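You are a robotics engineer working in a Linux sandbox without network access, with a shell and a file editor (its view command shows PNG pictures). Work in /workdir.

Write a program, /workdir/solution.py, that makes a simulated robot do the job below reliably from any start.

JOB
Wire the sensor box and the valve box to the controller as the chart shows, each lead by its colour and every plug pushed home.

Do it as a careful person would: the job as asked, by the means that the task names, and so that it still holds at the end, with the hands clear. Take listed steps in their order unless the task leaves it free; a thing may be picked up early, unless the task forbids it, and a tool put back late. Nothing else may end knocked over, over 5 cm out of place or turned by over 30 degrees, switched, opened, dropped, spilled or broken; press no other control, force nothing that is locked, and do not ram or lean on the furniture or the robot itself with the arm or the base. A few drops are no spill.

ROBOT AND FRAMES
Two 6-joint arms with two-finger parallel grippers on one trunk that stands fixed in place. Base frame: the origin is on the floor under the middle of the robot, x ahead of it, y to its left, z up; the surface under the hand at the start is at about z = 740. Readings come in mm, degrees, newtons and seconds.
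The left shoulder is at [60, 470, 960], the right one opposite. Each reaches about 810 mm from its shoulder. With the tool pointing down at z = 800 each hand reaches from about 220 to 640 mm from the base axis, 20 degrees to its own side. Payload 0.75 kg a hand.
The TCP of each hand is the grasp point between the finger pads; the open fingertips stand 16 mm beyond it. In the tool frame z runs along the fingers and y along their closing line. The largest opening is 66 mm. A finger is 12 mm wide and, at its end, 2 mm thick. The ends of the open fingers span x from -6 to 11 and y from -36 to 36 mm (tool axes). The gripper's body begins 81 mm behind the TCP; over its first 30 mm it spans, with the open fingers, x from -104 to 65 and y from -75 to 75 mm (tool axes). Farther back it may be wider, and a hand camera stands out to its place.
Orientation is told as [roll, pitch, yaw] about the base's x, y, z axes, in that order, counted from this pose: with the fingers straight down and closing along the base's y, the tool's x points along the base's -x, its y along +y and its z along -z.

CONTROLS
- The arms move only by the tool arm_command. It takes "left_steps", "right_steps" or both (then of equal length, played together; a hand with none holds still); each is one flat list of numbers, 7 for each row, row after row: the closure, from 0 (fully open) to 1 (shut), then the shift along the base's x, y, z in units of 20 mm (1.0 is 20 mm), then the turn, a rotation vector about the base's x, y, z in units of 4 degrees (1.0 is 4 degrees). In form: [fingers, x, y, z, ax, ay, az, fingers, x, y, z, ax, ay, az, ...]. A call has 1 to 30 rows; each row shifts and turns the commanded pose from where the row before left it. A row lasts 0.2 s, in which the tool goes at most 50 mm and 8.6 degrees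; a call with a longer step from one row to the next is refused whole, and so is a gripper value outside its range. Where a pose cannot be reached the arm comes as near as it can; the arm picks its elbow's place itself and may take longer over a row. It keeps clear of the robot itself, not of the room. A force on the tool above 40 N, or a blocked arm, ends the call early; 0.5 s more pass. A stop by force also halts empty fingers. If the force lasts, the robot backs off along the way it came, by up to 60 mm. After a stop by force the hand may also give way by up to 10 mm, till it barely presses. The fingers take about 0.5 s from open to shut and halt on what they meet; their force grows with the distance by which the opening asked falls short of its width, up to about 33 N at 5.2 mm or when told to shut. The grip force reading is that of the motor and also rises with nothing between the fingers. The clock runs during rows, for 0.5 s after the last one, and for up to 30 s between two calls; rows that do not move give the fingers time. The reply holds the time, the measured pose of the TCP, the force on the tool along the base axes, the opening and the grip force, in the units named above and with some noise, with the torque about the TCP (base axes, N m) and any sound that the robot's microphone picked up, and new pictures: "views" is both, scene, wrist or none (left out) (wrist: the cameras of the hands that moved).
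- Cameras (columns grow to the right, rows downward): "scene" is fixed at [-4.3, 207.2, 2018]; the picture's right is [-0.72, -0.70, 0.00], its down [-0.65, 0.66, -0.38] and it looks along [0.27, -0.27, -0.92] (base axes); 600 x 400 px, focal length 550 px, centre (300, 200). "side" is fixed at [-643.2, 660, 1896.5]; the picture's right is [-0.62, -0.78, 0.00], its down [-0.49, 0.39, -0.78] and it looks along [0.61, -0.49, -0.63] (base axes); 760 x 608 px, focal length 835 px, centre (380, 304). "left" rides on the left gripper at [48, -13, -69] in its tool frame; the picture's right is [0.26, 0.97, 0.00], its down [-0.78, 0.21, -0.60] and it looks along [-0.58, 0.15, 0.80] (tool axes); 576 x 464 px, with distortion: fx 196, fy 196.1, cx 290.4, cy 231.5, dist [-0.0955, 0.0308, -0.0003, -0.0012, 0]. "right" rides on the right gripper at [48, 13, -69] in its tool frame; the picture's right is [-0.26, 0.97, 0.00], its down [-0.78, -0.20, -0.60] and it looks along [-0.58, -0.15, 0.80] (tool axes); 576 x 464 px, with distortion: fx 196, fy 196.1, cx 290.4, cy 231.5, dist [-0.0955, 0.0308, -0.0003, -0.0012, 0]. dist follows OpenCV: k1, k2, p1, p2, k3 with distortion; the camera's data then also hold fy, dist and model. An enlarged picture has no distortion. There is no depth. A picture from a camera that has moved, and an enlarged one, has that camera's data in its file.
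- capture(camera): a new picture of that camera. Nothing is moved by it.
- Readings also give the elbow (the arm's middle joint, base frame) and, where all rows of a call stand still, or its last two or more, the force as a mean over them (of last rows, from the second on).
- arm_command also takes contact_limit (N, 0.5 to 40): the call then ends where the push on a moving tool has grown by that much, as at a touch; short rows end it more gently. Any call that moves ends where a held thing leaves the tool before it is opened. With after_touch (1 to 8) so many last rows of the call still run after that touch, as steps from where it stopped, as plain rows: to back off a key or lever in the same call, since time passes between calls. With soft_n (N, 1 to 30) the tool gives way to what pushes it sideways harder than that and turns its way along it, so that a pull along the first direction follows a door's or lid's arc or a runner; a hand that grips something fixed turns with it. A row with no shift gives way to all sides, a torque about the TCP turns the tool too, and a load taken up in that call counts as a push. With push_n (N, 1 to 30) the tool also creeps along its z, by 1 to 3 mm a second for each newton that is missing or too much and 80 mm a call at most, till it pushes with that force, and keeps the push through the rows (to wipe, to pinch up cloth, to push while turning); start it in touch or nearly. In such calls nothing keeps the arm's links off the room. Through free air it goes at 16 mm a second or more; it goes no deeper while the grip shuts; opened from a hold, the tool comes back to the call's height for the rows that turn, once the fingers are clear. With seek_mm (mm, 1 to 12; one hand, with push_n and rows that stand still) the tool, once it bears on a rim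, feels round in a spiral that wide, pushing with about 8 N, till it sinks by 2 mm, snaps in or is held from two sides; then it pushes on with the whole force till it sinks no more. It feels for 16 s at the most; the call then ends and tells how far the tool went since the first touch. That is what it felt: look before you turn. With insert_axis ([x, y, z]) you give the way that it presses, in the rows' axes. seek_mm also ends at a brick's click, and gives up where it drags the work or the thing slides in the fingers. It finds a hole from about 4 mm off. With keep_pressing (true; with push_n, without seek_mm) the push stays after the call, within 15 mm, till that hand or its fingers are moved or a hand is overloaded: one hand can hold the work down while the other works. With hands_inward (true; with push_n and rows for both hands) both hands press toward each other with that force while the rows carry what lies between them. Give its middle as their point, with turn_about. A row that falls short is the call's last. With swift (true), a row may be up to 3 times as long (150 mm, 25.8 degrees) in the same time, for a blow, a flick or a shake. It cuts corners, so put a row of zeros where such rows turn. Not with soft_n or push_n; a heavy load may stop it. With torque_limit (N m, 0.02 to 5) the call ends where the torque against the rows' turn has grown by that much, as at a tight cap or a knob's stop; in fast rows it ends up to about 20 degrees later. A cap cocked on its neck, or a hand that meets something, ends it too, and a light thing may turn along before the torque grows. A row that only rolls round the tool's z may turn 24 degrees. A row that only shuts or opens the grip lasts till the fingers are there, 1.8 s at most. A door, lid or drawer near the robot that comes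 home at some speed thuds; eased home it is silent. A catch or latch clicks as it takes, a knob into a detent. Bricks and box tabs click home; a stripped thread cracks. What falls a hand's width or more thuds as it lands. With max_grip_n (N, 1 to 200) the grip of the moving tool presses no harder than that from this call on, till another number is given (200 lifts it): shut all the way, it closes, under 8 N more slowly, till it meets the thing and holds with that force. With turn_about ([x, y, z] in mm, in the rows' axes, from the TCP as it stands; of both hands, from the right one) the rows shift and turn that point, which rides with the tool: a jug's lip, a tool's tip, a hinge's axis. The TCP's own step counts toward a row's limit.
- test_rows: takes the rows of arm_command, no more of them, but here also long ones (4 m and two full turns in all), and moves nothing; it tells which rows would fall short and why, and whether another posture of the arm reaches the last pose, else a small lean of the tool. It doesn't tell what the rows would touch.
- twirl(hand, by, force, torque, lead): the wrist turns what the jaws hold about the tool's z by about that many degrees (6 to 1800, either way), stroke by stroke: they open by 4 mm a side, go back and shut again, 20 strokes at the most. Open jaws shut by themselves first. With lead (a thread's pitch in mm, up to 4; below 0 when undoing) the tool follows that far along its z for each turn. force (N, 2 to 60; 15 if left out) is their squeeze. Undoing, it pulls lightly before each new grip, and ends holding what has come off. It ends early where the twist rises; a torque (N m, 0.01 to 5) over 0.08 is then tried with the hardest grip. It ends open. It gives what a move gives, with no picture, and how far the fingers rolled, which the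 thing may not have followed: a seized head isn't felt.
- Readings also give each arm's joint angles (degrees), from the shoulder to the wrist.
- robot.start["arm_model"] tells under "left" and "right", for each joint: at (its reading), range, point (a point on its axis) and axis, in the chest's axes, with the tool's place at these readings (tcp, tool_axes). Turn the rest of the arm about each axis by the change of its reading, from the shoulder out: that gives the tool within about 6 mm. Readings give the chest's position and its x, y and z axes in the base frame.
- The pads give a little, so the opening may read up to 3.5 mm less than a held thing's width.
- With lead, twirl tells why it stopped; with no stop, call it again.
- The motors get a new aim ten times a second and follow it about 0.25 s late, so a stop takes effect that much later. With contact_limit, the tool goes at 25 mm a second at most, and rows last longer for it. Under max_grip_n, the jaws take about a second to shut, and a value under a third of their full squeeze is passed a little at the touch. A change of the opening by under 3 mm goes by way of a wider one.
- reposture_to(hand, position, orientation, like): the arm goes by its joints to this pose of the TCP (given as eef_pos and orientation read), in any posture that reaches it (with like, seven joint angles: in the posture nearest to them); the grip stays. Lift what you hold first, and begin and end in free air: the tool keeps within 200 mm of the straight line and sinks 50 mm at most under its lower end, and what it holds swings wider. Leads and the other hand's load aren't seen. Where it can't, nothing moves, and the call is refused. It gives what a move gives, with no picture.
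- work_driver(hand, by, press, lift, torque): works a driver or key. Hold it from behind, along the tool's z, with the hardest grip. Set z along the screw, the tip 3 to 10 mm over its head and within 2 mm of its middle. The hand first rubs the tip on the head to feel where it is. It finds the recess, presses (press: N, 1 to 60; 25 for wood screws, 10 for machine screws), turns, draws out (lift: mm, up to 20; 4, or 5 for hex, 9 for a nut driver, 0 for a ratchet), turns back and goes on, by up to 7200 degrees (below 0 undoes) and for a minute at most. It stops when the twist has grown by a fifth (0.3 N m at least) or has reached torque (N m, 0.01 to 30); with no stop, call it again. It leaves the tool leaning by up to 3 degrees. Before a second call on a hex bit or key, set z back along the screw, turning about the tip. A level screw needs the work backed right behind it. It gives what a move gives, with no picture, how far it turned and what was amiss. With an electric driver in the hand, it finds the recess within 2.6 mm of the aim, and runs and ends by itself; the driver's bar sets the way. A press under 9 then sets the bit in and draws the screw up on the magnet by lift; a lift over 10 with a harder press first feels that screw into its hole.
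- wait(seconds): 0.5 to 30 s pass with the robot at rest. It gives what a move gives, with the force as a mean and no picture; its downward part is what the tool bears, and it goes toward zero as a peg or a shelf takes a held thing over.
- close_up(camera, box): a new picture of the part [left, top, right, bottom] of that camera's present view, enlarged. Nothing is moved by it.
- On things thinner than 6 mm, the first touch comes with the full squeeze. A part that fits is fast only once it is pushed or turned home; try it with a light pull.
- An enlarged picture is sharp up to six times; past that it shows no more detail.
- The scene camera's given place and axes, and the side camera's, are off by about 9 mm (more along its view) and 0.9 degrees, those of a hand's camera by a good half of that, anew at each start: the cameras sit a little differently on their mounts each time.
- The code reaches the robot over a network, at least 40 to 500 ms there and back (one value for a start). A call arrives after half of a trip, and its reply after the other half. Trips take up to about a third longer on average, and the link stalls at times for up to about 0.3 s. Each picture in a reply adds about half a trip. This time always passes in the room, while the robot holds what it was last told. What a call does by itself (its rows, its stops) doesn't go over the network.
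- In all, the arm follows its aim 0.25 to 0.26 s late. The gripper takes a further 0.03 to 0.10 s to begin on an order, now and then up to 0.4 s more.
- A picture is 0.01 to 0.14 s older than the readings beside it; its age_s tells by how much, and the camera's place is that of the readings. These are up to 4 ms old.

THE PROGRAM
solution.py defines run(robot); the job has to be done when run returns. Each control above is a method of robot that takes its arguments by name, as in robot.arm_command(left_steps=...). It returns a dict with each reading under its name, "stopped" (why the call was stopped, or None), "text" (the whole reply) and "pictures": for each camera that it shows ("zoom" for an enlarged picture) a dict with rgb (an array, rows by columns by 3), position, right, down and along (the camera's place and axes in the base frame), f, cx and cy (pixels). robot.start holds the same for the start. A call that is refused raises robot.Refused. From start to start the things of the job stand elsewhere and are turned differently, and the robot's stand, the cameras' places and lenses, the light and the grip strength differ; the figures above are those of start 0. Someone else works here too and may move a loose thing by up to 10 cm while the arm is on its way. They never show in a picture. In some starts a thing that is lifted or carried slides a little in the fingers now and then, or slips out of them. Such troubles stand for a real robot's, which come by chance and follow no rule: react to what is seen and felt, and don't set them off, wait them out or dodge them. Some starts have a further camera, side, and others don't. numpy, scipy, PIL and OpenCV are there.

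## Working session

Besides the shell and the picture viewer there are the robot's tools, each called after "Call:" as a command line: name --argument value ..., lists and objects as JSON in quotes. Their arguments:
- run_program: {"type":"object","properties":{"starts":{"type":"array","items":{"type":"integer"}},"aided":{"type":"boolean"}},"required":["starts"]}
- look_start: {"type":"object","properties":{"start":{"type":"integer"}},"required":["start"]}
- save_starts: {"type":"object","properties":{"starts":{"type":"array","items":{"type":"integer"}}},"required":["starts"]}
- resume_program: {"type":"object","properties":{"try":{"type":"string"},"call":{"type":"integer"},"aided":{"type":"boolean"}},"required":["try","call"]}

Start 0 reads:
time_s: 0.0
left_eef_pos: [339.5, 97.3, 974.5]
left_orientation: [1.1, 0.7, -0.2]
left_wrist_force: [0.0, -0.8, 0.0]
left_wrist_torque: [0.02, -0.01, -0.01]
left_gripper_width: 66.2
left_grasp_force: 0.1
left_joint angles: [53.1, 23.2, 0.0, 74.1, 0.0, 84.1, 52.9]
left_elbow: [164.8, 333.0, 1214.1]
right_eef_pos: [376.9, -280.4, 1013.2]
right_orientation: [-0.6, 1.0, 0.1]
right_wrist_force: [0.0, 0.7, 0.6]
right_wrist_torque: [0.02, 0.01, 0.02]
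right_gripper_width: 66.0
right_grasp_force: 0.1
right_joint angles: [30.9, 3.3, 0.0, 94.9, 0.0, 83.0, 30.7]
right_elbow: [125.9, -429.8, 1256.0]
chest position: [0.0, 0.0, 960.0]
chest axes: [[1.0, -0.0002, 0.0], [0.0002, 1.0, 0.0], [0.0, 0.0, 1.0]]
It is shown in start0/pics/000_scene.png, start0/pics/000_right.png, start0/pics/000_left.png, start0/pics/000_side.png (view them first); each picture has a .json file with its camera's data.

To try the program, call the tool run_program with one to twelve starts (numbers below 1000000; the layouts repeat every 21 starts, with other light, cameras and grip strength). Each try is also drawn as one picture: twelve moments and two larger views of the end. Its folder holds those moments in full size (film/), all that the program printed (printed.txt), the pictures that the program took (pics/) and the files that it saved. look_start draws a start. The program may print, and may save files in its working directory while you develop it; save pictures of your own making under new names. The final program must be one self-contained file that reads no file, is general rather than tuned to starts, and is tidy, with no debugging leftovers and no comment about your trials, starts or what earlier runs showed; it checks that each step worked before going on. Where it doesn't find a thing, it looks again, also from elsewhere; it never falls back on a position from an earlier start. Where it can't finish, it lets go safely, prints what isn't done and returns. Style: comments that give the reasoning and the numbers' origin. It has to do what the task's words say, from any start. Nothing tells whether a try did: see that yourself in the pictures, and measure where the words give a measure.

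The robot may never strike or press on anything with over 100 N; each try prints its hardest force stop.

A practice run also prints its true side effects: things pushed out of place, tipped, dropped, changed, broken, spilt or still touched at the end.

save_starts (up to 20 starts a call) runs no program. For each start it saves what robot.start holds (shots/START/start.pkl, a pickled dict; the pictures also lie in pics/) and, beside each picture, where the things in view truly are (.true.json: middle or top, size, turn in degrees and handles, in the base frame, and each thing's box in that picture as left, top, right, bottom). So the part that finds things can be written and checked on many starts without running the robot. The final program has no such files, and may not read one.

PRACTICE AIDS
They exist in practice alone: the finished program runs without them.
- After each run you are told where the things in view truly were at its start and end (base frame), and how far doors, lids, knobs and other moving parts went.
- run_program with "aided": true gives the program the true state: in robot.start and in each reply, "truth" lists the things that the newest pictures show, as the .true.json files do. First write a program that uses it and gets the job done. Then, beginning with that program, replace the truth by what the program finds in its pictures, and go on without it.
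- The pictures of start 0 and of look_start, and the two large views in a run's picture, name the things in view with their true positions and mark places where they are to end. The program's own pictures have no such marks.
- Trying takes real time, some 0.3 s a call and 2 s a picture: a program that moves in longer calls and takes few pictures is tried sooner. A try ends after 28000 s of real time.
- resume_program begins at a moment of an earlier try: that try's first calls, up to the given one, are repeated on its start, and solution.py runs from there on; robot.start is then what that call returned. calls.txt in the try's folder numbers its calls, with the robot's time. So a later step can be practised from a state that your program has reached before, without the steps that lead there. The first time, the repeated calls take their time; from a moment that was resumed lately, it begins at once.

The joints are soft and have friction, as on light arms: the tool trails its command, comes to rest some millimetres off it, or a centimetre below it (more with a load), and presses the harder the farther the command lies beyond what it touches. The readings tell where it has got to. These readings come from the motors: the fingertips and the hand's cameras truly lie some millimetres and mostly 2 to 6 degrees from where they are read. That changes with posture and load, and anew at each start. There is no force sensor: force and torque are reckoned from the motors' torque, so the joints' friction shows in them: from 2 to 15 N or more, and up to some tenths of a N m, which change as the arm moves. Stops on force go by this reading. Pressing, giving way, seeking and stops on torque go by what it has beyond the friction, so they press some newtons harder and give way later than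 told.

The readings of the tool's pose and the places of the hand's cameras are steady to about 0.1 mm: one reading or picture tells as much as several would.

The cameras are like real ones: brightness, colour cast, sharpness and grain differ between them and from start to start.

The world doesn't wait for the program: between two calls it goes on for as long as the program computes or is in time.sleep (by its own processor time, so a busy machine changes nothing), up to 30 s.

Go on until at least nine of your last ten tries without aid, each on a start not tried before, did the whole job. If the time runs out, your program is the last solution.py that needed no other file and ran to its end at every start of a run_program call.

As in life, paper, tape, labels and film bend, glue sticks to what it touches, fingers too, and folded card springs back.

```bash
cd /workdir; ls -laR . | head -60; cat start0/pics/*.json | head -150; nproc; free -g; python3 -c "import cv2, scipy, numpy; print(cv2.__version__, scipy.__version__, numpy.__version__)"
```

```text
.:
total 16
drwxr-xr-x  4 agent agent 4096 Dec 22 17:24 .
drwxr-xr-x 22 root  root  4096 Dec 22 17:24 ..
drwxr-xr-x  2 agent agent 4096 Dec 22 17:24 pics
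drwxr-xr-x  3 agent agent 4096 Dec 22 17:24 start0

./pics:
total 8
drwxr-xr-x 2 agent agent 4096 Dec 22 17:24 .
drwxr-xr-x 4 agent agent 4096 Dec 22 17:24 ..

./start0:
total 12
drwxr-xr-x 3 agent agent 4096 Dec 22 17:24 .
drwxr-xr-x 4 agent agent 4096 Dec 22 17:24 ..
drwxr-xr-x 2 agent agent 4096 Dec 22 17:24 pics

./start0/pics:
total 1568
drwxr-xr-x 2 agent agent   4096 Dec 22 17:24 .
drwxr-xr-x 3 agent agent   4096 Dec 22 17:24 ..
-rw-r--r-- 1 agent agent    274 Jan  1  1970 000_left.json
-rw-r--r-- 1 agent agent 333607 Jan  1  1970 000_left.png
-rw-r--r-- 1 agent agent    279 Jan  1  1970 000_right.json
-rw-r--r-- 1 agent agent 342338 Jan  1  1970 000_right.png
-rw-r--r-- 1 agent agent    196 Jan  1  1970 000_scene.json
-rw-r--r-- 1 agent agent 332925 Jan  1  1970 000_scene.png
-rw-r--r-- 1 agent agent    198 Jan  1  1970 000_side.json
-rw-r--r-- 1 agent agent 562098 Jan  1  1970 000_side.png
{"position": [293.6, 82.9, 1044.1], "right": [-0.2526, 0.9673, 0.022], "down": [0.7842, 0.1914, 0.5902], "along": [0.5667, 0.1663, -0.8069], "f": 196.0, "cx": 290.4, "cy": 231.5, "fy": 196.1, "dist": [-0.0955, 0.0308, -0.0003, -0.0012, 0], "model": "radial", "age_s": 0.106}{"position": [330.9, -267.0, 1084.2], "right": [0.2534, 0.9673, -0.0155], "down": [0.7871, -0.1969, 0.5845], "along": [0.5624, -0.1603, -0.8113], "f": 196.0, "cx": 290.4, "cy": 231.5, "fy": 196.1, "dist": [-0.0955, 0.0308, -0.0003, -0.0012, 0], "model": "radial", "age_s": 0.083}{"position": [-4.3, 207.2, 2018.0], "right": [-0.7157, -0.6984, 0.0], "down": [-0.6453, 0.6612, -0.3826], "along": [0.2672, -0.2738, -0.9239], "f": 549.5, "cx": 300.0, "cy": 200.0, "age_s": 0.102}{"position": [-643.2, 660.0, 1896.5], "right": [-0.6238, -0.7816, 0.0], "down": [-0.4896, 0.3908, -0.7794], "along": [0.6092, -0.4862, -0.6265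], "f": 835.2, "cx": 380.0, "cy": 304.0, "age_s": 0.094}2
               total        used        free      shared  buff/cache   available
Mem:               3           0           3           0           0           3
Swap:              0           0           0
4.12.0 1.16.1 2.3.5
```

View /workdir/start0/pics/000_scene.png

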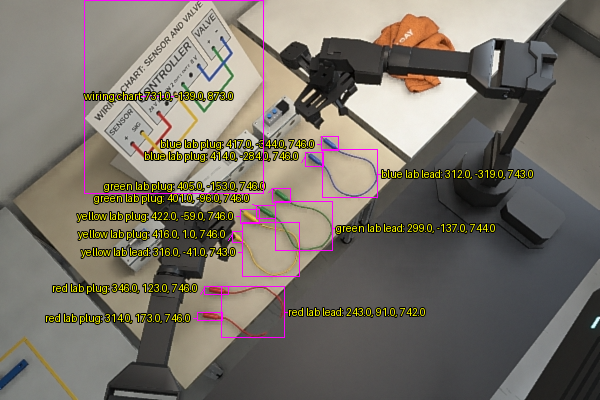

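View /workdir/start0/pics/000_right.png

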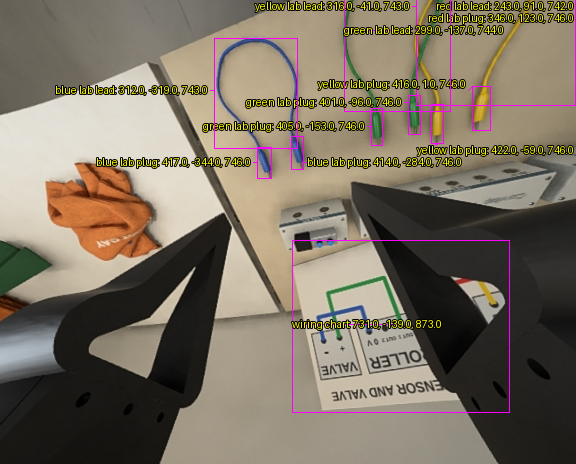

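View /workdir/start0/pics/000_left.png

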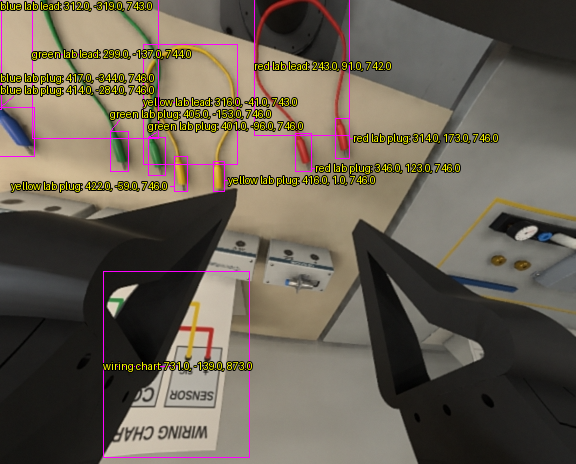

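View /workdir/start0/pics/000_side.png

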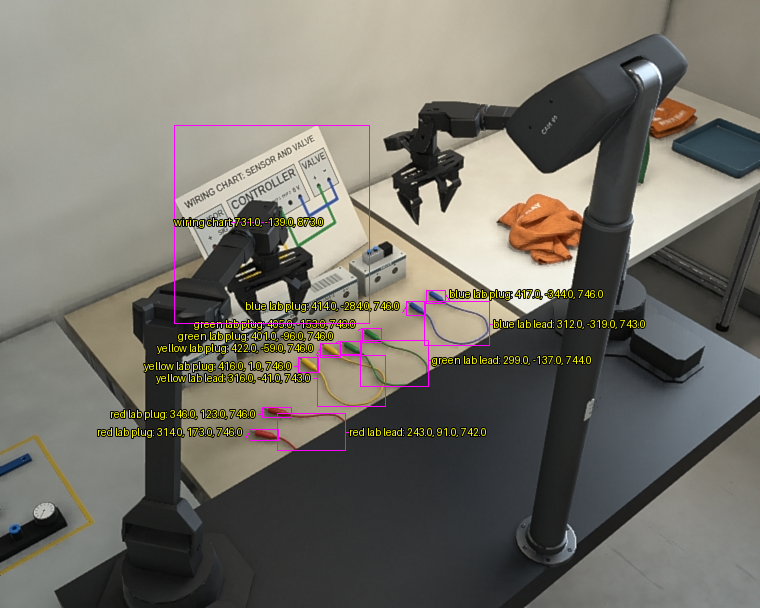

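Call:
save_starts --starts '[0,1,2,3,4,5,6,7,8,9,10,11,12,13,14,15,16,17,18,19]'

```text
shots/0: start.pkl, pics/000_scene.true.json, pics/000_right.true.json, pics/000_left.true.json, pics/000_side.true.json
shots/1: start.pkl, pics/000_scene.true.json, pics/000_right.true.json, pics/000_left.true.json, pics/000_side.true.json
shots/2: start.pkl, pics/000_scene.true.json, pics/000_right.true.json, pics/000_left.true.json, pics/000_side.true.json
shots/3: start.pkl, pics/000_scene.true.json, pics/000_right.true.json, pics/000_left.true.json, pics/000_side.true.json
shots/4: start.pkl, pics/000_scene.true.json, pics/000_right.true.json, pics/000_left.true.json, pics/000_side.true.json
shots/5: start.pkl, pics/000_scene.true.json, pics/000_right.true.json, pics/000_left.true.json, pics/000_side.true.json
shots/6: start.pkl, pics/000_scene.true.json, pics/000_right.true.json, pics/000_left.true.json, pics/000_side.true.json
shots/7: start.pkl, pics/000_scene.true.json, pics/000_right.true.json, pics/000_left.true.json, pics/000_side.true.json
shots/8: start.pkl, pics/000_scene.true.json, pics/000_right.true.json, pics/000_left.true.json, pics/000_side.true.json
shots/9: start.pkl, pics/000_scene.true.json, pics/000_right.true.json, pics/000_left.true.json, pics/000_side.true.json
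shots/10: start.pkl, pics/000_scene.true.json, pics/000_right.true.json, pics/000_left.true.json, pics/000_side.true.json
shots/11: start.pkl, pics/000_scene.true.json, pics/000_right.true.json, pics/000_left.true.json, pics/000_side.true.json
shots/12: start.pkl, pics/000_scene.true.json, pics/000_right.true.json, pics/000_left.true.json, pics/000_side.true.json
shots/13: start.pkl, pics/000_scene.true.json, pics/000_right.true.json, pics/000_left.true.json, pics/000_side.true.json
shots/14: start.pkl, pics/000_scene.true.json, pics/000_right.true.json, pics/000_left.true.json, pics/000_side.true.json
shots/15: start.pkl, pics/000_scene.true.json, pics/000_right.true.json, pics/000_left.true.json, pics/000_side.true.json
shots/16: start.pkl, pics/000_scene.true.json, pics/000_right.true.json, pics/000_left.true.json, pics/000_side.true.json
shots/17: start.pkl, pics/000_scene.true.json, pics/000_right.true.json, pics/000_left.true.json, pics/000_side.true.json
shots/18: start.pkl, pics/000_scene.true.json, pics/000_right.true.json, pics/000_left.true.json, pics/000_side.true.json
shots/19: start.pkl, pics/000_scene.true.json, pics/000_right.true.json, pics/000_left.true.json, pics/000_side.true.json
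```

```bash
cd /workdir; ls shots/0 shots/0/pics; cat shots/0/pics/000_scene.true.json; echo; python3 -c "
import pickle
d=pickle.load(open('shots/0/start.pkl','rb'))
for k,v in d.items():
    if k=='pictures':
        for kk,vv in v.items():
            print(kk,{a:(b if a!='rgb' else b.shape) for a,b in vv.items()})
    else: print(k,repr(v))
"
```

```text
shots/0:
pics
start.pkl

shots/0/pics:
000_left.json
000_left.png
000_left.true.json
000_right.json
000_right.png
000_right.true.json
000_scene.json
000_scene.png
000_scene.true.json
000_side.json
000_side.png
000_side.true.json
{"time_s": 0.0, "things": [{"name": "red lab lead", "centre": [243.0, 91.0, 742.0], "corners": [[324.0, 109.0, 746.0], [291.0, 159.0, 746.0], [185.0, 93.0, 738.0], [221.0, 36.0, 741.0]], "top_z": 746.0, "box": [221, 286, 284, 337]}, {"name": "red lab plug", "centre": [314.0, 173.0, 746.0], "size": [12.0, 12.0, 57.0], "yaw": -57.0, "tilt": 90, "foot_top_z": [740.0, 752.0], "box": [197, 312, 222, 320]}, {"name": "red lab plug", "centre": [346.0, 123.0, 746.0], "size": [12.0, 12.0, 57.0], "yaw": -57.0, "tilt": 90, "foot_top_z": [740.0, 752.0], "box": [204, 286, 228, 294]}, {"name": "yellow lab lead", "centre": [316.0, -41.0, 743.0], "corners": [[396.0, -63.0, 746.0], [390.0, -2.0, 746.0], [273.0, 1.0, 742.0], [286.0, -92.0, 742.0]], "top_z": 746.0, "box": [242, 222, 299, 276]}, {"name": "yellow lab plug", "centre": [416.0, 1.0, 746.0], "size": [12.0, 12.0, 57.0], "yaw": -84.0, "tilt": 90, "foot_top_z": [740.0, 752.0], "box": [232, 231, 242, 242]}, {"name": "yellow lab plug", "centre": [422.0, -59.0, 746.0], "size": [12.0, 12.0, 57.0], "yaw": -82.0, "tilt": 90, "foot_top_z": [740.0, 752.0], "box": [240, 209, 259, 223]}, {"name": "green lab lead", "centre": [299.0, -137.0, 744.0], "corners": [[379.0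, -155.0, 746.0], [375.0, -101.0, 747.0], [261.0, -94.0, 745.0], [257.0, -179.0, 742.0]], "top_z": 747.0, "box": [275, 201, 332, 250]}, {"name": "green lab plug", "centre": [401.0, -96.0, 746.0], "size": [12.0, 12.0, 57.0], "yaw": -80.0, "tilt": 90, "foot_top_z": [739.0, 753.0], "box": [256, 205, 275, 218]}, {"name": "green lab plug", "centre": [405.0, -153.0, 746.0], "size": [12.0, 12.0, 57.0], "yaw": -85.0, "tilt": 90, "foot_top_z": [740.0, 752.0], "box": [272, 188, 290, 202]}, {"name": "blue lab lead", "centre": [312.0, -319.0, 743.0], "corners": [[390.0, -345.0, 746.0], [388.0, -285.0, 746.0], [269.0, -280.0, 742.0], [267.0, -359.0, 742.0]], "top_z": 746.0, "box": [322, 149, 377, 197]}, {"name": "blue lab plug", "centre": [414.0, -284.0, 746.0], "size": [12.0, 12.0, 57.0], "yaw": -88.0, "tilt": 90, "foot_top_z": [740.0, 752.0], "box": [305, 152, 323, 166]}, {"name": "blue lab plug", "centre": [417.0, -344.0, 746.0], "size": [12.0, 12.0, 57.0], "yaw": -88.0, "tilt": 90, "foot_top_z": [740.0, 752.0], "box": [321, 136, 338, 150]}, {"name": "wiring chart", "centre": [731.0, -139.0, 873.0], "size": [420.0, 193.0, 265.0], "yaw": -79.0, "tilt": 0, "foot_top_z": [740.0, 1005.0], "box": [84, 0, 263, 193]}]}
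stopped None
text 'time_s: 0.0\nleft_eef_pos: [339.5, 97.3, 974.5]\nleft_orientation: [1.1, 0.7, -0.2]\nleft_wrist_force: [0.0, -0.8, 0.0]\nleft_wrist_torque: [0.02, -0.01, -0.01]\nleft_gripper_width: 66.2\nleft_grasp_force: 0.1\nleft_joint angles: [53.1, 23.2, 0.0, 74.1, 0.0, 84.1, 52.9]\nleft_elbow: [164.8, 333.0, 1214.1]\nright_eef_pos: [376.9, -280.4, 1013.2]\nright_orientation: [-0.6, 1.0, 0.1]\nright_wrist_force: [0.0, 0.7, 0.6]\nright_wrist_torque: [0.02, 0.01, 0.02]\nright_gripper_width: 66.0\nright_grasp_force: 0.1\nright_joint angles: [30.9, 3.3, 0.0, 94.9, 0.0, 83.0, 30.7]\nright_elbow: [125.9, -429.8, 1256.0]\nchest position: [0.0, 0.0, 960.0]\nchest axes: [[1.0, -0.0002, 0.0], [0.0002, 1.0, 0.0], [0.0, 0.0, 1.0]]'
time_s 0.0
left_eef_pos [339.5, 97.3, 974.5]
left_orientation [1.1, 0.7, -0.2]
left_wrist_force [0.0, -0.8, 0.0]
left_wrist_torque [0.02, -0.01, -0.01]
left_gripper_width 66.2
left_grasp_force 0.1
left_joint angles [53.1, 23.2, 0.0, 74.1, 0.0, 84.1, 52.9]
left_elbow [164.8, 333.0, 1214.1]
right_eef_pos [376.9, -280.4, 1013.2]
right_orientation [-0.6, 1.0, 0.1]
right_wrist_force [0.0, 0.7, 0.6]
right_wrist_torque [0.02, 0.01, 0.02]
right_gripper_width 66.0
right_grasp_force 0.1
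right_joint angles [30.9, 3.3, 0.0, 94.9, 0.0, 83.0, 30.7]
right_elbow [125.9, -429.8, 1256.0]
chest position [0.0, 0.0, 960.0]
chest axes [[1.0, -0.0002, 0.0], [0.0002, 1.0, 0.0], [0.0, 0.0, 1.0]]
scene {'position': array([  -4.3,  207.2, 2018. ]), 'right': array([-0.7157, -0.6984,  0.    ]), 'down': array([-0.6453,  0.6612, -0.3826]), 'along': array([ 0.2672, -0.2738, -0.9239]), 'f': 549.5, 'cx': 300.0, 'cy': 200.0, 'age_s': 0.102, 'rgb': (400, 600, 3)}
right {'position': array([ 330.9, -267. , 1084.2]), 'right': array([ 0.2534,  0.9673, -0.0155]), 'down': array([ 0.7871, -0.1969,  0.5845]), 'along': array([ 0.5624, -0.1603, -0.8113]), 'f': 196.0, 'cx': 290.4, 'cy': 231.5, 'fy': 196.1, 'dist': array([-0.0955,  0.0308, -0.0003, -0.0012,  0.    ]), 'model': 'radial', 'age_s': 0.083, 'rgb': (464, 576, 3)}
left {'position': array([ 293.6,   82.9, 1044.1]), 'right': array([-0.2526,  0.9673,  0.022 ]), 'down': array([0.7842, 0.1914, 0.5902]), 'along': array([ 0.5667,  0.1663, -0.8069]), 'f': 196.0, 'cx': 290.4, 'cy': 231.5, 'fy': 196.1, 'dist': array([-0.0955,  0.0308, -0.0003, -0.0012,  0.    ]), 'model': 'radial', 'age_s': 0.106, 'rgb': (464, 576, 3)}
side {'position': array([-643.2,  660. , 1896.5]), 'right': array([-0.6238, -0.7816,  0.    ]), 'down': array([-0.4896,  0.3908, -0.7794]), 'along': array([ 0.6092, -0.4862, -0.6265]), 'f': 835.2, 'cx': 380.0, 'cy': 304.0, 'age_s': 0.094, 'rgb': (608, 760, 3)}
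arm_model {'left': {'at': [53.13, 23.22, 0.0, 74.08, -0.04, 84.06, 52.91], 'range': [[-175.0, 175.0], [-104.0, 70.0], [0.0, 0.0], [2.0, 178.0], [-175.0, 175.0], [-105.0, 126.0], [-175.0, 175.0]], 'point': [[60.0, 470.0, -48.0], [60.0, 470.0, 0.0], [60.0, 470.0, 0.0], [163.8, 331.6, 252.2], [282.8, 172.9, 226.8], [342.3, 93.5, 214.1], [340.9, 95.6, 109.4]], 'axis': [[0.0, 0.0, -1.0], [0.8001, 0.5999, 0.0], [0.0, 0.0, 0.0], [0.8001, 0.5999, 0.0], [-0.5951, 0.7936, 0.1271], [0.8001, 0.5999, 0.0008], [0.0136, -0.0195, 0.9997]], 'slides': [False, False, False, False, False, False, False], 'tcp': [339.7, 97.4, 14.4], 'tool_axes': [[-0.9999, 0.0031, 0.0129], [0.0034, 0.9998, 0.0194], [-0.0128, 0.0195, -0.9997]]}, 'right': {'at': [30.89, 3.33, 0.0, 94.92, 0.03, 83.01, 30.7], 'range': [[-175.0, 175.0], [-104.0, 70.0], [0.0, 0.0], [2.0, 178.0], [-175.0, 175.0], [-105.0, 126.0], [-175.0, 175.0]], 'point': [[60.0, -470.0, -48.1], [60.0, -470.0, 0.0], [60.0, -470.0, 0.0], [126.0, -430.5, 296.0], [295.8, -328.9, 267.4], [380.7, -278.1, 253.0], [378.8, -279.2, 148.3]], 'axis': [[0.0, 0.0, 1.0], [-0.5134, 0.8582, 0.0], [0.0, 0.0, 0.0], [-0.5134, 0.8582, 0.0], [0.8493, 0.5081, -0.1434], [-0.5133, 0.8582, 0.0005], [-0.019, -0.0108, -0.9998]], 'slides': [False, False, False, False, False, False, False], 'tcp': [377.0, -280.3, 53.3], 'tool_axes': [[-0.9998, -0.0023, 0.0182], [-0.0025, 0.9999, -0.0108], [-0.0182, -0.0108, -0.9998]]}}
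```

Call:
save_starts --starts '[20,21,22,23,24,25,26,27,28,29,30,31,32,33,34,35,36,37,38,39]'

```text
shots/20: start.pkl, pics/000_scene.true.json, pics/000_right.true.json, pics/000_left.true.json, pics/000_side.true.json
shots/21: start.pkl, pics/000_scene.true.json, pics/000_right.true.json, pics/000_left.true.json, pics/000_side.true.json
shots/22: start.pkl, pics/000_scene.true.json, pics/000_right.true.json, pics/000_left.true.json, pics/000_side.true.json
shots/23: start.pkl, pics/000_scene.true.json, pics/000_right.true.json, pics/000_left.true.json, pics/000_side.true.json
shots/24: start.pkl, pics/000_scene.true.json, pics/000_right.true.json, pics/000_left.true.json, pics/000_side.true.json
shots/25: start.pkl, pics/000_scene.true.json, pics/000_right.true.json, pics/000_left.true.json, pics/000_side.true.json
shots/26: start.pkl, pics/000_scene.true.json, pics/000_right.true.json, pics/000_left.true.json, pics/000_side.true.json
shots/27: start.pkl, pics/000_scene.true.json, pics/000_right.true.json, pics/000_left.true.json, pics/000_side.true.json
shots/28: start.pkl, pics/000_scene.true.json, pics/000_right.true.json, pics/000_left.true.json, pics/000_side.true.json
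shots/29: start.pkl, pics/000_scene.true.json, pics/000_right.true.json, pics/000_left.true.json, pics/000_side.true.json
shots/30: start.pkl, pics/000_scene.true.json, pics/000_right.true.json, pics/000_left.true.json, pics/000_side.true.json
shots/31: start.pkl, pics/000_scene.true.json, pics/000_right.true.json, pics/000_left.true.json, pics/000_side.true.json
shots/32: start.pkl, pics/000_scene.true.json, pics/000_right.true.json, pics/000_left.true.json, pics/000_side.true.json
shots/33: start.pkl, pics/000_scene.true.json, pics/000_right.true.json, pics/000_left.true.json, pics/000_side.true.json
shots/34: start.pkl, pics/000_scene.true.json, pics/000_right.true.json, pics/000_left.true.json, pics/000_side.true.json
shots/35: start.pkl, pics/000_scene.true.json, pics/000_right.true.json, pics/000_left.true.json, pics/000_side.true.json
shots/36: start.pkl, pics/000_scene.true.json, pics/000_right.true.json, pics/000_left.true.json, pics/000_side.true.json
shots/37: start.pkl, pics/000_scene.true.json, pics/000_right.true.json, pics/000_left.true.json, pics/000_side.true.json
shots/38: start.pkl, pics/000_scene.true.json, pics/000_right.true.json, pics/000_left.true.json, pics/000_side.true.json
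shots/39: start.pkl, pics/000_scene.true.json, pics/000_right.true.json, pics/000_left.true.json, pics/000_side.true.json
```

```bash
cd /workdir; mkdir -p v; cat > mont.py <<'E'
import sys, cv2, numpy as np
def mont(ims, cols, out, labels=None):
    h=max(i.shape[0] for i in ims); w=max(i.shape[1] for i in ims)
    rows=(len(ims)+cols-1)//cols
    M=np.zeros((rows*h,cols*w,3),np.uint8)
    for k,i in enumerate(ims):
        i=i.copy()
        if labels: cv2.putText(i,str(labels[k]),(5,20),0,0.6,(255,0,255),2)
        M[(k//cols)*h:(k//cols)*h+i.shape[0],(k%cols)*w:(k%cols)*w+i.shape[1]]=i
    cv2.imwrite(out,M)
E
python3 -c "
from mont import *
ims=[cv2.imread(f'shots/{i}/pics/000_scene.png') for i in range(21)]
mont(ims[:12],3,'v/a.png',list(range(12)))
mont(ims[12:],3,'v/b.png',list(range(12,21)))
"
```

```text
(no output)
```

View /workdir/v/a.png

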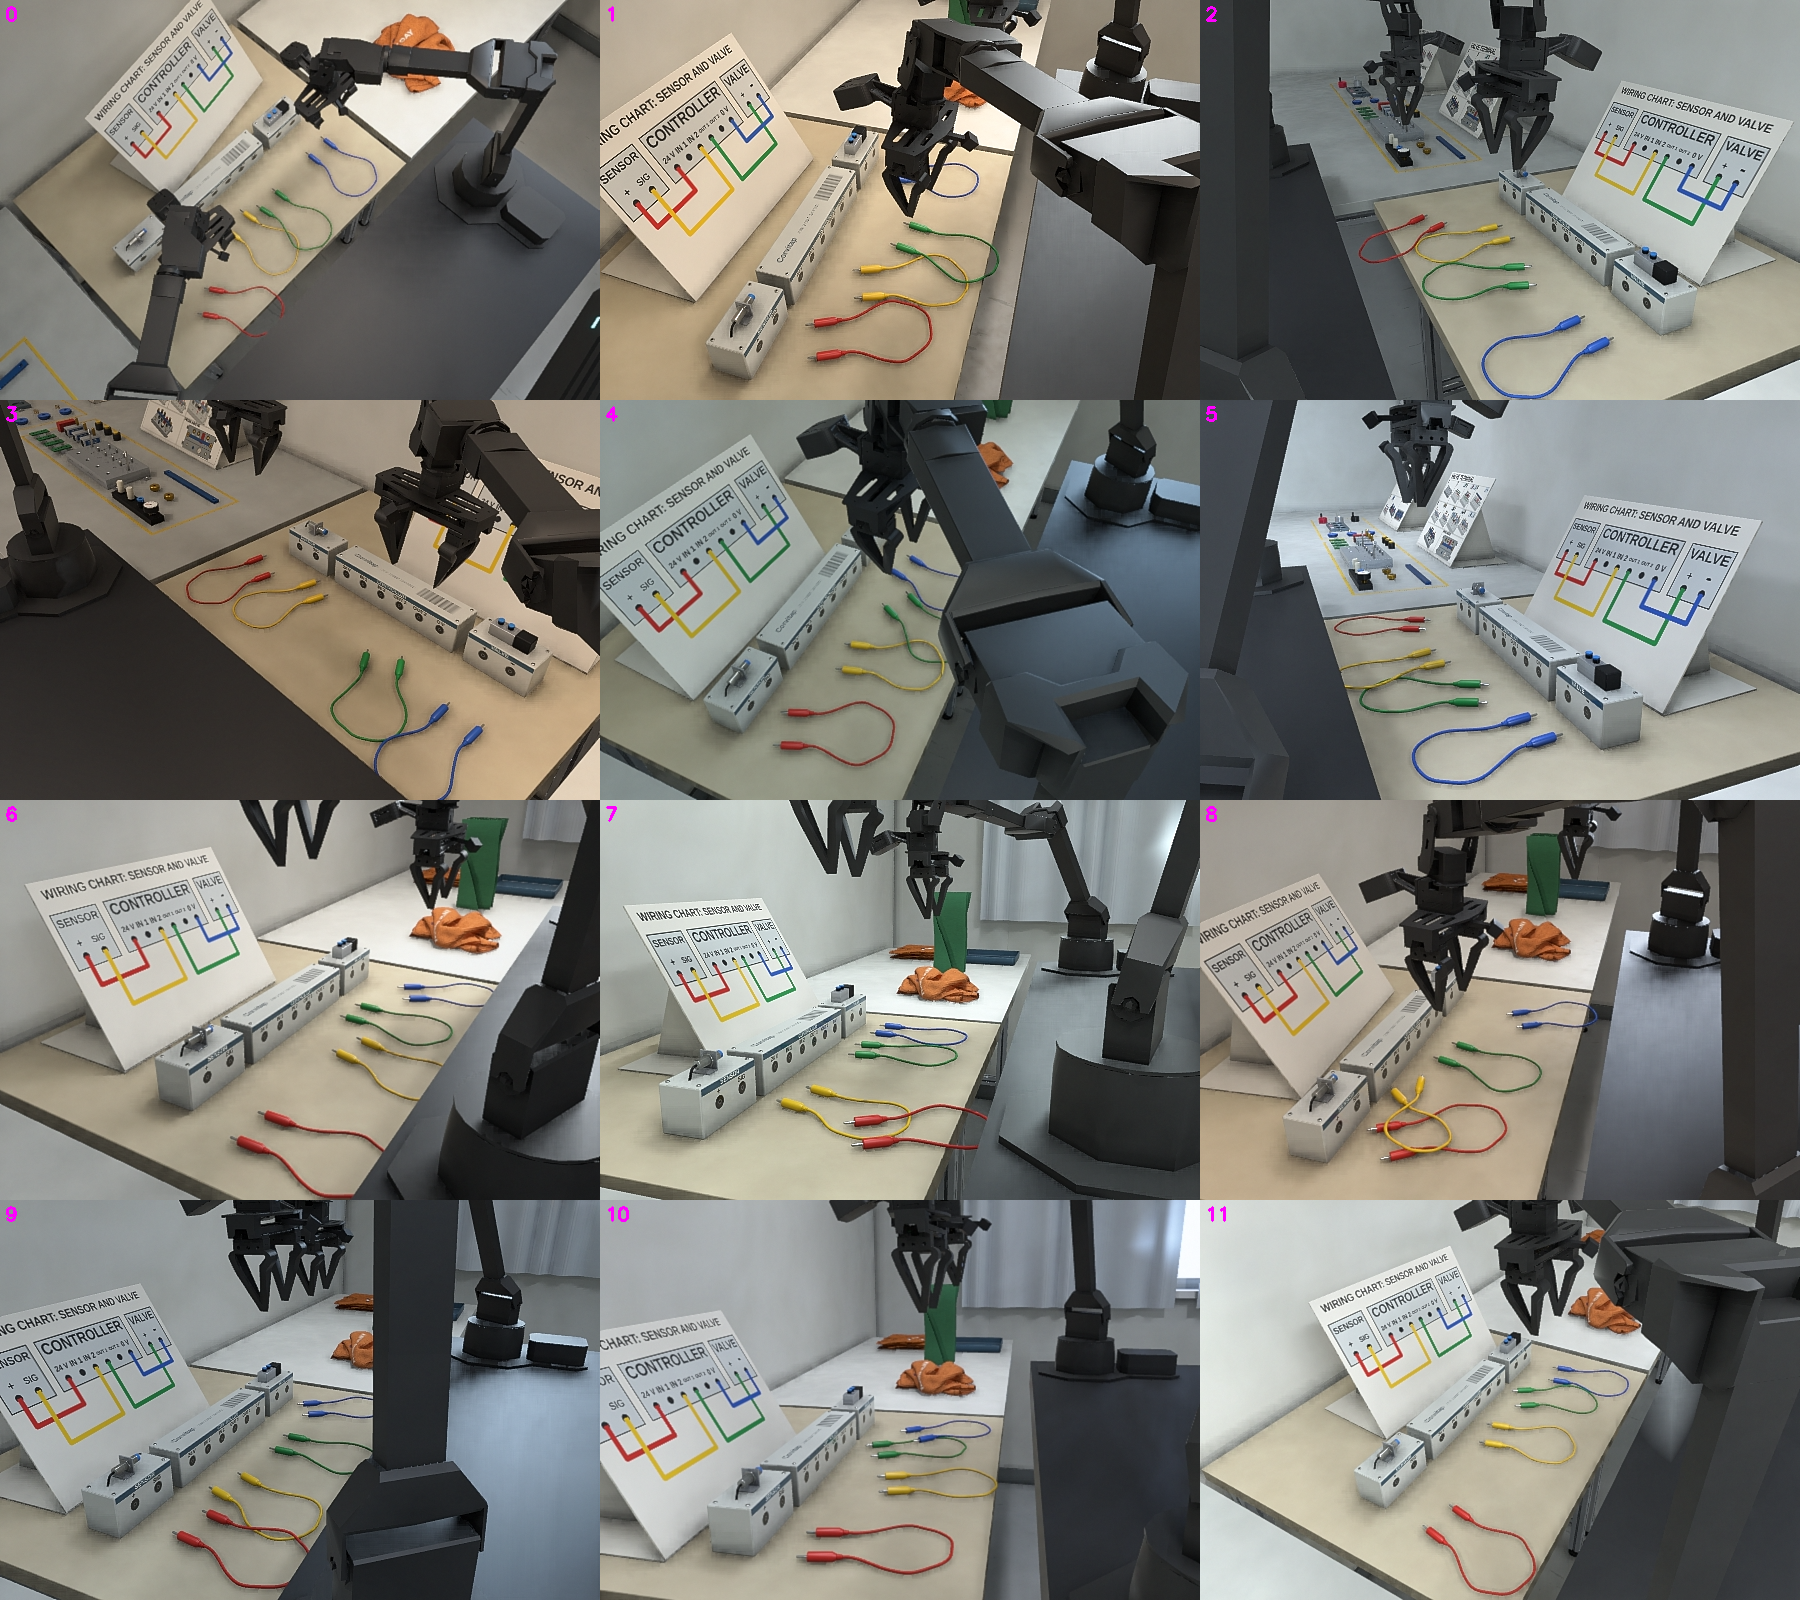

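View /workdir/v/b.png

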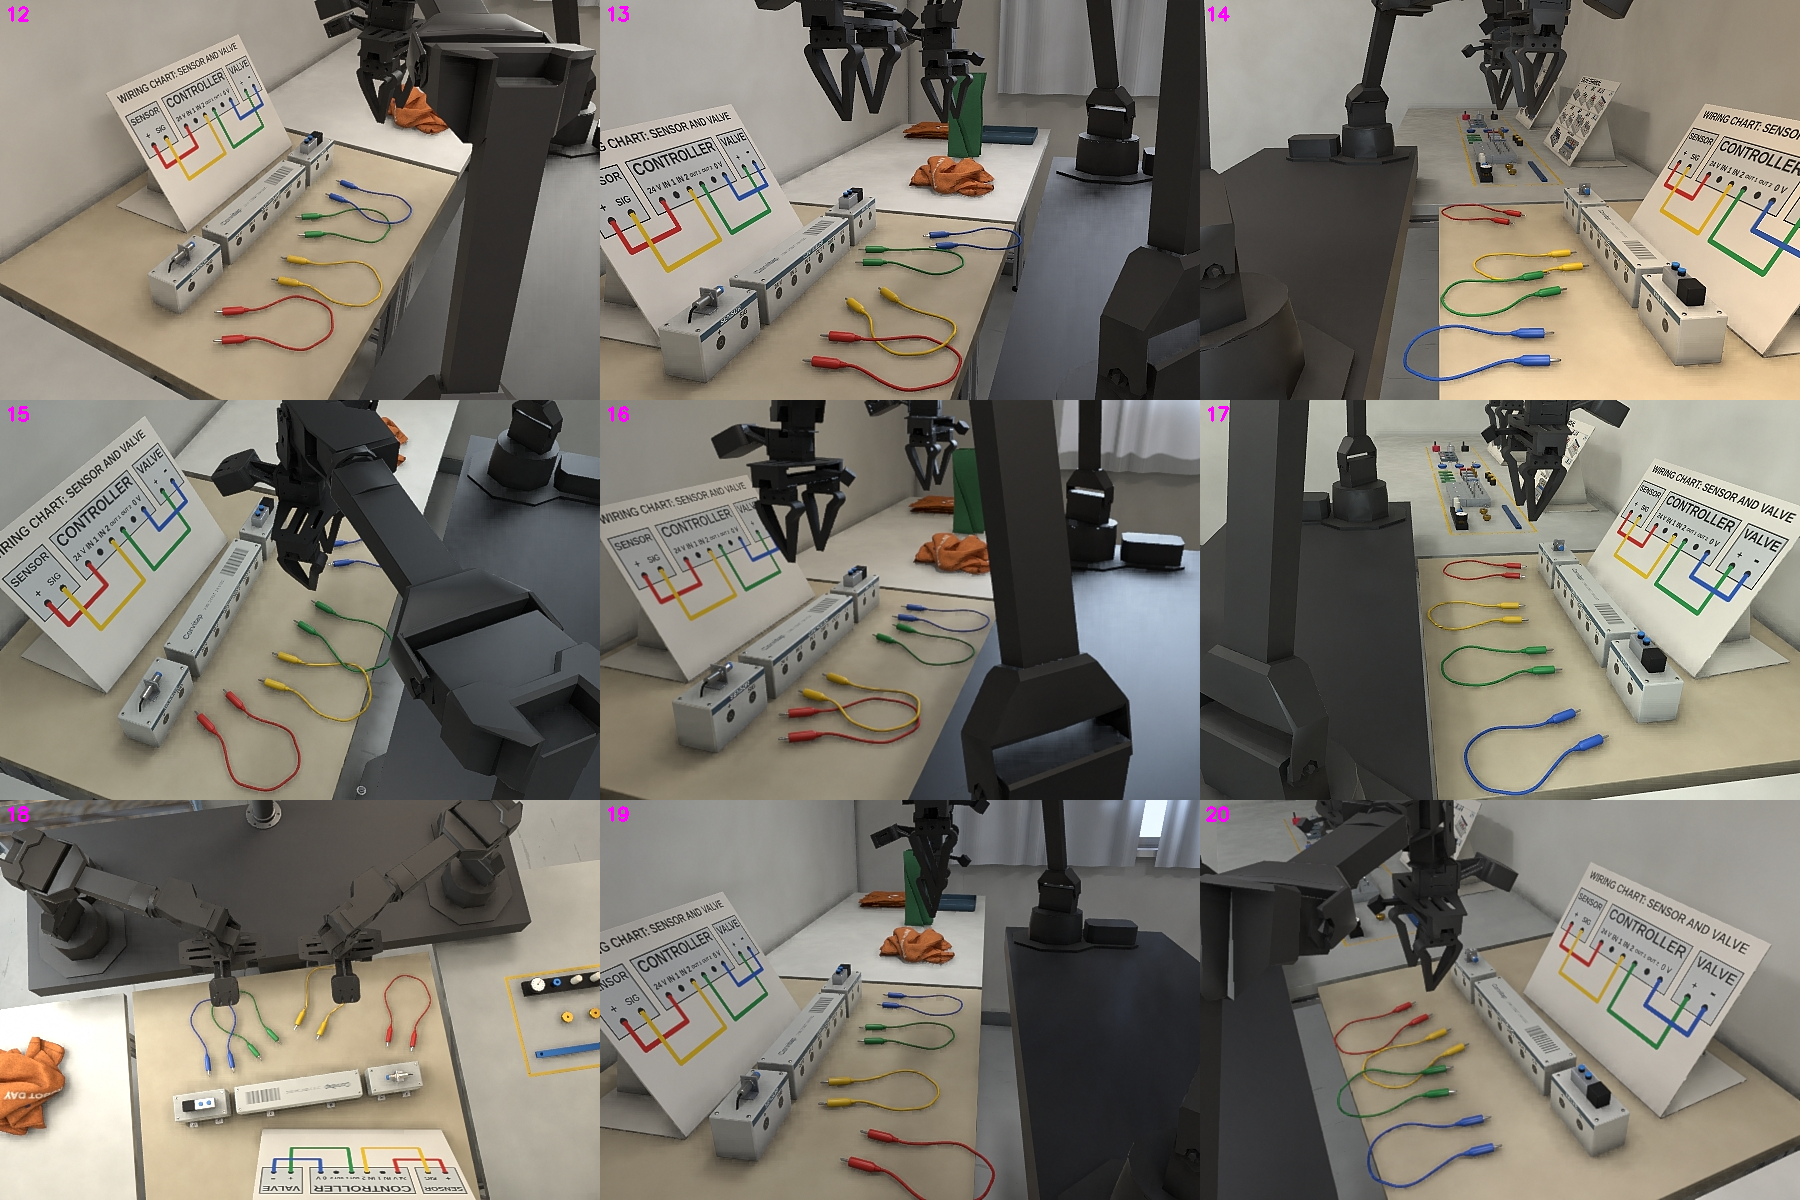

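```bash
cd /workdir; python3 -c "
import json,pickle,glob
for i in list(range(23)):
    th={}
    for f in glob.glob(f'shots/{i}/pics/*.true.json'):
        for t in json.load(open(f))['things']:
            th[(t['name'],tuple(t['centre']))]=t
    d=pickle.load(open(f'shots/{i}/start.pkl','rb'))
    print(i,list(d['pictures']),d['left_eef_pos'],d['right_eef_pos'],d['chest position'],d['arm_model']['left']['point'][1],d['arm_model']['right']['point'][1], d['chest axes'][0])
    s=''
    for k,t in sorted(th.items()):
        if 'lead' in k[0]: continue
        s+=' %s%s y%d;'%(k[0][:1] if 'plug' in k[0] else k[0],[int(x) for x in t['centre']],t['yaw']+90)
    print('   ',s)
"
```

```text
0 ['scene', 'right', 'left', 'side'] [339.5, 97.3, 974.5] [376.9, -280.4, 1013.2] [0.0, 0.0, 960.0] [60.0, 470.0, 0.0] [60.0, -470.0, 0.0] [1.0, -0.0002, 0.0]
     b[414, -284, 746] y2; b[417, -344, 746] y2; g[401, -96, 746] y10; g[405, -153, 746] y5; r[314, 173, 746] y33; r[346, 123, 746] y33; wiring chart[731, -139, 873] y11; y[416, 1, 746] y6; y[422, -59, 746] y8;
1 ['scene', 'right', 'left', 'side'] [321.7, 146.5, 996.5] [277.6, -78.6, 1060.3] [0.1, -0.0, 960.1] [60.0, 470.0, 0.0] [60.0, -470.0, 0.0] [1.0, -0.0002, 0.0]
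     b[452, -176, 746] y4; b[455, -235, 746] y4; g[375, -49, 746] y-7; g[382, 12, 746] y-9; r[428, 258, 746] y27; r[456, 204, 746] y27; y[402, 134, 746] y23; y[425, 79, 746] y23;
2 ['scene', 'right', 'left', 'side'] [322.1, 146.4, 998.4] [372.8, -187.4, 1017.6] [-0.2, 0.2, 960.2] [60.0, 470.0, 0.0] [60.0, -470.0, 0.0] [1.0, -0.0002, 0.0]
     b[462, -219, 746] y9; b[471, -279, 746] y9; g[437, -99, 746] y-20; g[458, -43, 746] y-20; r[352, 223, 746] y27; r[379, 170, 746] y26; y[476, 120, 746] y0; y[477, 60, 746] y0;
3 ['scene', 'right', 'left', 'side'] [357.2, 301.2, 1030.2] [344.3, -71.7, 1013.2] [-0.2, 0.1, 960.0] [60.0, 470.0, 0.0] [60.0, -470.0, 0.0] [1.0, -0.0002, 0.0]
     b[386, -124, 746] y4; b[389, -183, 746] y1; g[386, 32, 746] y32; g[418, -19, 746] y32; r[413, 338, 746] y-8; r[442, 399, 746] y-5; wiring chart[731, -25, 873] y1; y[443, 213, 746] y-15; y[465, 257, 746] y-14;
4 ['scene', 'right', 'left', 'side'] [302.0, 184.7, 1102.5] [342.1, -83.4, 1038.2] [-0.2, -0.0, 959.9] [60.0, 470.0, 0.0] [60.0, -470.0, 0.0] [1.0, -0.0002, 0.0]
     b[422, -185, 746] y-19; b[441, -128, 746] y-19; g[379, -71, 746] y-31; g[409, -20, 746] y-29; r[431, 312, 746] y22; r[454, 256, 746] y22; y[413, 142, 746] y16; y[427, 83, 746] y16;
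5 ['scene', 'right', 'left', 'side'] [370.4, 316.8, 1018.2] [287.3, -14.2, 1045.0] [0.1, -0.1, 959.9] [60.0, 470.0, 0.0] [60.0, -470.0, 0.0] [1.0, -0.0002, 0.0]
     b[401, -93, 746] y7; b[409, -153, 746] y7; g[353, -20, 746] y-24; g[377, 36, 746] y-25; r[355, 324, 746] y-25; r[380, 379, 746] y-25; wiring chart[674, 62, 873] y4; y[340, 191, 746] y14; y[348, 130, 746] y6;
6 ['scene', 'right', 'left', 'side'] [352.8, 341.8, 1077.9] [285.8, 18.8, 972.5] [0.0, -0.2, 960.1] [60.0, 470.0, 0.0] [60.0, -470.0, 0.0] [1.0, -0.0002, 0.0]
     b[333, -74, 746] y30; b[364, -126, 746] y30; g[397, 10, 746] y-1; g[398, 70, 746] y-1; r[358, 386, 746] y0; r[358, 447, 746] y0; y[338, 139, 746] y-15; y[353, 197, 746] y-15;
7 ['scene', 'right', 'left', 'side'] [344.8, 396.9, 1066.0] [350.0, -28.5, 996.9] [-0.0, 0.2, 960.1] [60.0, 470.0, 0.0] [60.0, -470.0, 0.0] [1.0, -0.0002, 0.0]
     b[450, -124, 746] y0; b[451, -64, 746] y0; g[441, 74, 746] y10; g[451, 15, 746] y10; r[316, 379, 746] y31; r[346, 327, 746] y30; wiring chart[710, 43, 873] y2; y[443, 251, 746] y-16; y[460, 309, 746] y-16;
8 ['scene', 'right', 'left', 'side'] [374.8, 184.0, 975.2] [261.4, -124.3, 1083.2] [-0.0, -0.0, 960.1] [60.0, 470.0, 0.0] [60.0, -470.0, 0.0] [1.0, -0.0002, 0.0]
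     b[339, -179, 746] y33; b[372, -229, 746] y34; g[437, -63, 746] y-13; g[451, -5, 746] y-13; r[428, 236, 746] y37; r[472, 189, 746] y31; wiring chart[746, -38, 873] y5; y[467, 75, 746] y105; y[488, 114, 746] y142;
9 ['scene', 'right', 'left', 'side'] [312.9, 166.3, 1057.9] [343.2, -79.9, 1039.1] [-0.0, -0.2, 960.0] [60.0, 470.0, 0.0] [60.0, -470.0, 0.0] [1.0, -0.0002, 0.0]
     b[380, -169, 746] y34; b[413, -219, 746] y34; g[370, 10, 746] y1; g[371, -50, 746] y1; r[370, 233, 746] y-10; r[378, 292, 746] y-8; wiring chart[684, 109, 873] y3; y[379, 121, 746] y-19; y[398, 178, 746] y-18;
10 ['scene', 'right', 'left', 'side'] [324.2, 142.6, 1046.5] [319.2, -150.4, 1065.9] [-0.2, -0.1, 960.3] [60.0, 470.0, 0.0] [60.0, -470.0, 0.0] [1.0, 0.0, 0.0]
     b[383, -192, 746] y41; b[420, -245, 746] y35; g[439, -89, 746] y25; g[465, -143, 746] y26; r[434, 267, 746] y11; r[445, 208, 746] y11; wiring chart[710, 97, 873] y-1; y[384, 62, 746] y17; y[402, 5, 746] y17;
11 ['scene', 'right', 'left', 'side'] [297.0, 193.3, 1104.9] [274.3, -90.4, 1065.3] [0.1, 0.2, 960.2] [60.0, 470.0, 0.0] [60.0, -470.0, 0.0] [1.0, 0.0, 0.0]
     b[411, -190, 746] y13; b[425, -249, 746] y13; g[436, -62, 746] y34; g[469, -112, 746] y34; r[396, 271, 746] y-11; r[408, 330, 746] y-11; y[437, 91, 746] y16; y[454, 33, 746] y16;
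12 ['scene', 'right', 'left', 'side'] [261.1, 124.5, 1095.9] [343.8, -75.3, 1010.3] [-0.2, 0.1, 960.1] [60.0, 470.0, 0.0] [60.0, -470.0, 0.0] [1.0, 0.0, 0.0]
     b[441, -107, 746] y-6; b[444, -168, 746] y-7; g[425, 34, 746] y34; g[459, -16, 746] y35; r[410, 329, 746] y35; r[445, 280, 746] y35; wiring chart[740, -61, 873] y0; y[401, 175, 746] y15; y[416, 117, 746] y15;
13 ['scene', 'right', 'left', 'side'] [344.6, 237.3, 1064.3] [334.3, -113.5, 1006.6] [-0.0, -0.1, 960.0] [60.0, 470.0, 0.0] [60.0, -470.0, 0.0] [1.0, -0.0002, 0.0]
     b[349, -164, 746] y27; b[376, -218, 746] y27; g[453, -53, 746] y17; g[470, -110, 746] y17; r[398, 251, 746] y6; r[403, 191, 746] y6; y[383, 55, 746] y-37; y[419, 103, 746] y-37;
14 ['scene', 'right', 'left', 'side'] [347.2, 65.6, 1020.3] [356.9, -217.2, 1045.6] [-0.1, -0.2, 959.9] [60.0, 470.0, 0.0] [60.0, -470.0, 0.0] [1.0, -0.0002, 0.0]
     b[352, -323, 746] y-5; b[358, -263, 746] y-5; g[391, -92, 746] y15; g[406, -150, 746] y15; r[372, 183, 746] y-34; r[406, 233, 746] y-34; wiring chart[711, -124, 873] y4; y[458, -4, 746] y6; y[465, -64, 746] y6;
15 ['scene', 'right', 'left', 'side'] [319.7, 152.7, 1058.1] [337.6, -98.4, 974.3] [0.1, 0.1, 960.1] [60.0, 470.0, 0.0] [60.0, -470.0, 0.0] [1.0, -0.0002, 0.0]
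     b[366, -166, 746] y29; b[395, -218, 746] y29; g[363, -39, 746] y-17; g[378, 20, 746] y-19; r[440, 207, 746] y-26; r[466, 261, 746] y-26; wiring chart[728, 51, 873] y-4; y[387, 97, 746] y-1; y[389, 157, 746] y-1;
16 ['scene', 'right', 'left', 'side'] [379.9, 172.6, 995.3] [316.3, -157.7, 1036.2] [0.1, 0.1, 959.9] [60.0, 470.0, 0.0] [60.0, -470.0, 0.0] [1.0, -0.0002, 0.0]
     b[383, -222, 746] y1; b[384, -282, 746] y2; g[369, -171, 746] y-19; g[388, -115, 746] y-19; r[381, 214, 746] y30; r[411, 163, 746] y29; wiring chart[714, -75, 873] y-1; y[405, 55, 746] y-14; y[415, 113, 747] y-13;
17 ['scene', 'right', 'left', 'side'] [356.2, 219.5, 1052.2] [329.0, -128.0, 1023.5] [0.1, -0.0, 960.1] [60.0, 470.0, 0.0] [60.0, -470.0, 0.0] [1.0, 0.0, 0.0]
     b[369, -219, 746] y19; b[388, -276, 746] y19; g[371, -105, 746] y-2; g[373, -45, 746] y-2; r[397, 276, 746] y-15; r[412, 334, 746] y-15; wiring chart[670, 64, 873] y7; y[356, 67, 746] y-7; y[362, 127, 746] y-7;
18 ['scene', 'right', 'left', 'side'] [273.0, 96.7, 1053.4] [263.9, -118.2, 1066.7] [-0.2, 0.1, 959.9] [60.0, 470.0, 0.0] [60.0, -470.0, 0.0] [1.0, 0.0, 0.0]
     b[397, -217, 746] y1; b[398, -160, 746] y6; g[349, -51, 746] y35; g[381, -102, 746] y32; r[389, 229, 746] y-20; r[410, 285, 746] y-20; y[318, 18, 746] y-34; y[351, 68, 746] y-34;
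19 ['scene', 'right', 'left', 'side'] [308.6, 173.1, 1087.7] [337.2, -101.1, 997.2] [0.2, -0.2, 960.0] [60.0, 470.0, 0.0] [60.0, -470.0, 0.0] [1.0, 0.0, 0.0]
     b[440, -254, 746] y-1; b[441, -194, 746] y-1; g[441, -20, 746] y12; g[453, -79, 746] y12; r[369, 254, 746] y-11; r[381, 313, 746] y-11; y[449, 187, 746] y15; y[465, 129, 746] y15;
20 ['scene', 'right', 'left', 'side'] [308.0, 174.8, 1065.0] [342.0, -83.4, 1014.4] [0.2, -0.0, 959.8] [60.0, 470.0, 0.0] [60.0, -470.0, 0.0] [1.0, -0.0002, 0.0]
     b[381, -168, 746] y-9; b[391, -109, 746] y-9; g[365, -28, 746] y-14; g[380, 29, 746] y-9; r[385, 249, 746] y16; r[402, 191, 746] y16; wiring chart[738, -11, 873] y3; y[417, 128, 746] y12; y[430, 70, 746] y12;
21 ['scene', 'right', 'left', 'side'] [342.0, 89.6, 996.3] [358.0, -215.1, 1063.4] [-0.0, 0.1, 960.1] [60.0, 470.0, 0.0] [60.0, -470.0, 0.0] [1.0, -0.0002, 0.0]
     b[414, -284, 746] y2; b[417, -344, 746] y2; g[401, -96, 746] y10; g[405, -153, 746] y5; r[314, 173, 746] y33; r[346, 123, 746] y33; wiring chart[731, -139, 873] y11; y[416, 1, 746] y6; y[422, -59, 746] y8;
22 ['scene', 'right', 'left', 'side'] [320.3, 150.4, 1023.6] [326.3, -134.4, 1003.6] [0.0, 0.1, 960.0] [60.0, 470.0, 0.0] [60.0, -470.0, 0.0] [1.0, 0.0, 0.0]
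     b[452, -175, 746] y4; b[455, -235, 746] y4; g[375, -49, 746] y-7; g[382, 12, 746] y-9; r[428, 258, 746] y27; r[455, 204, 746] y27; y[402, 134, 746] y23; y[425, 79, 746] y23;
```

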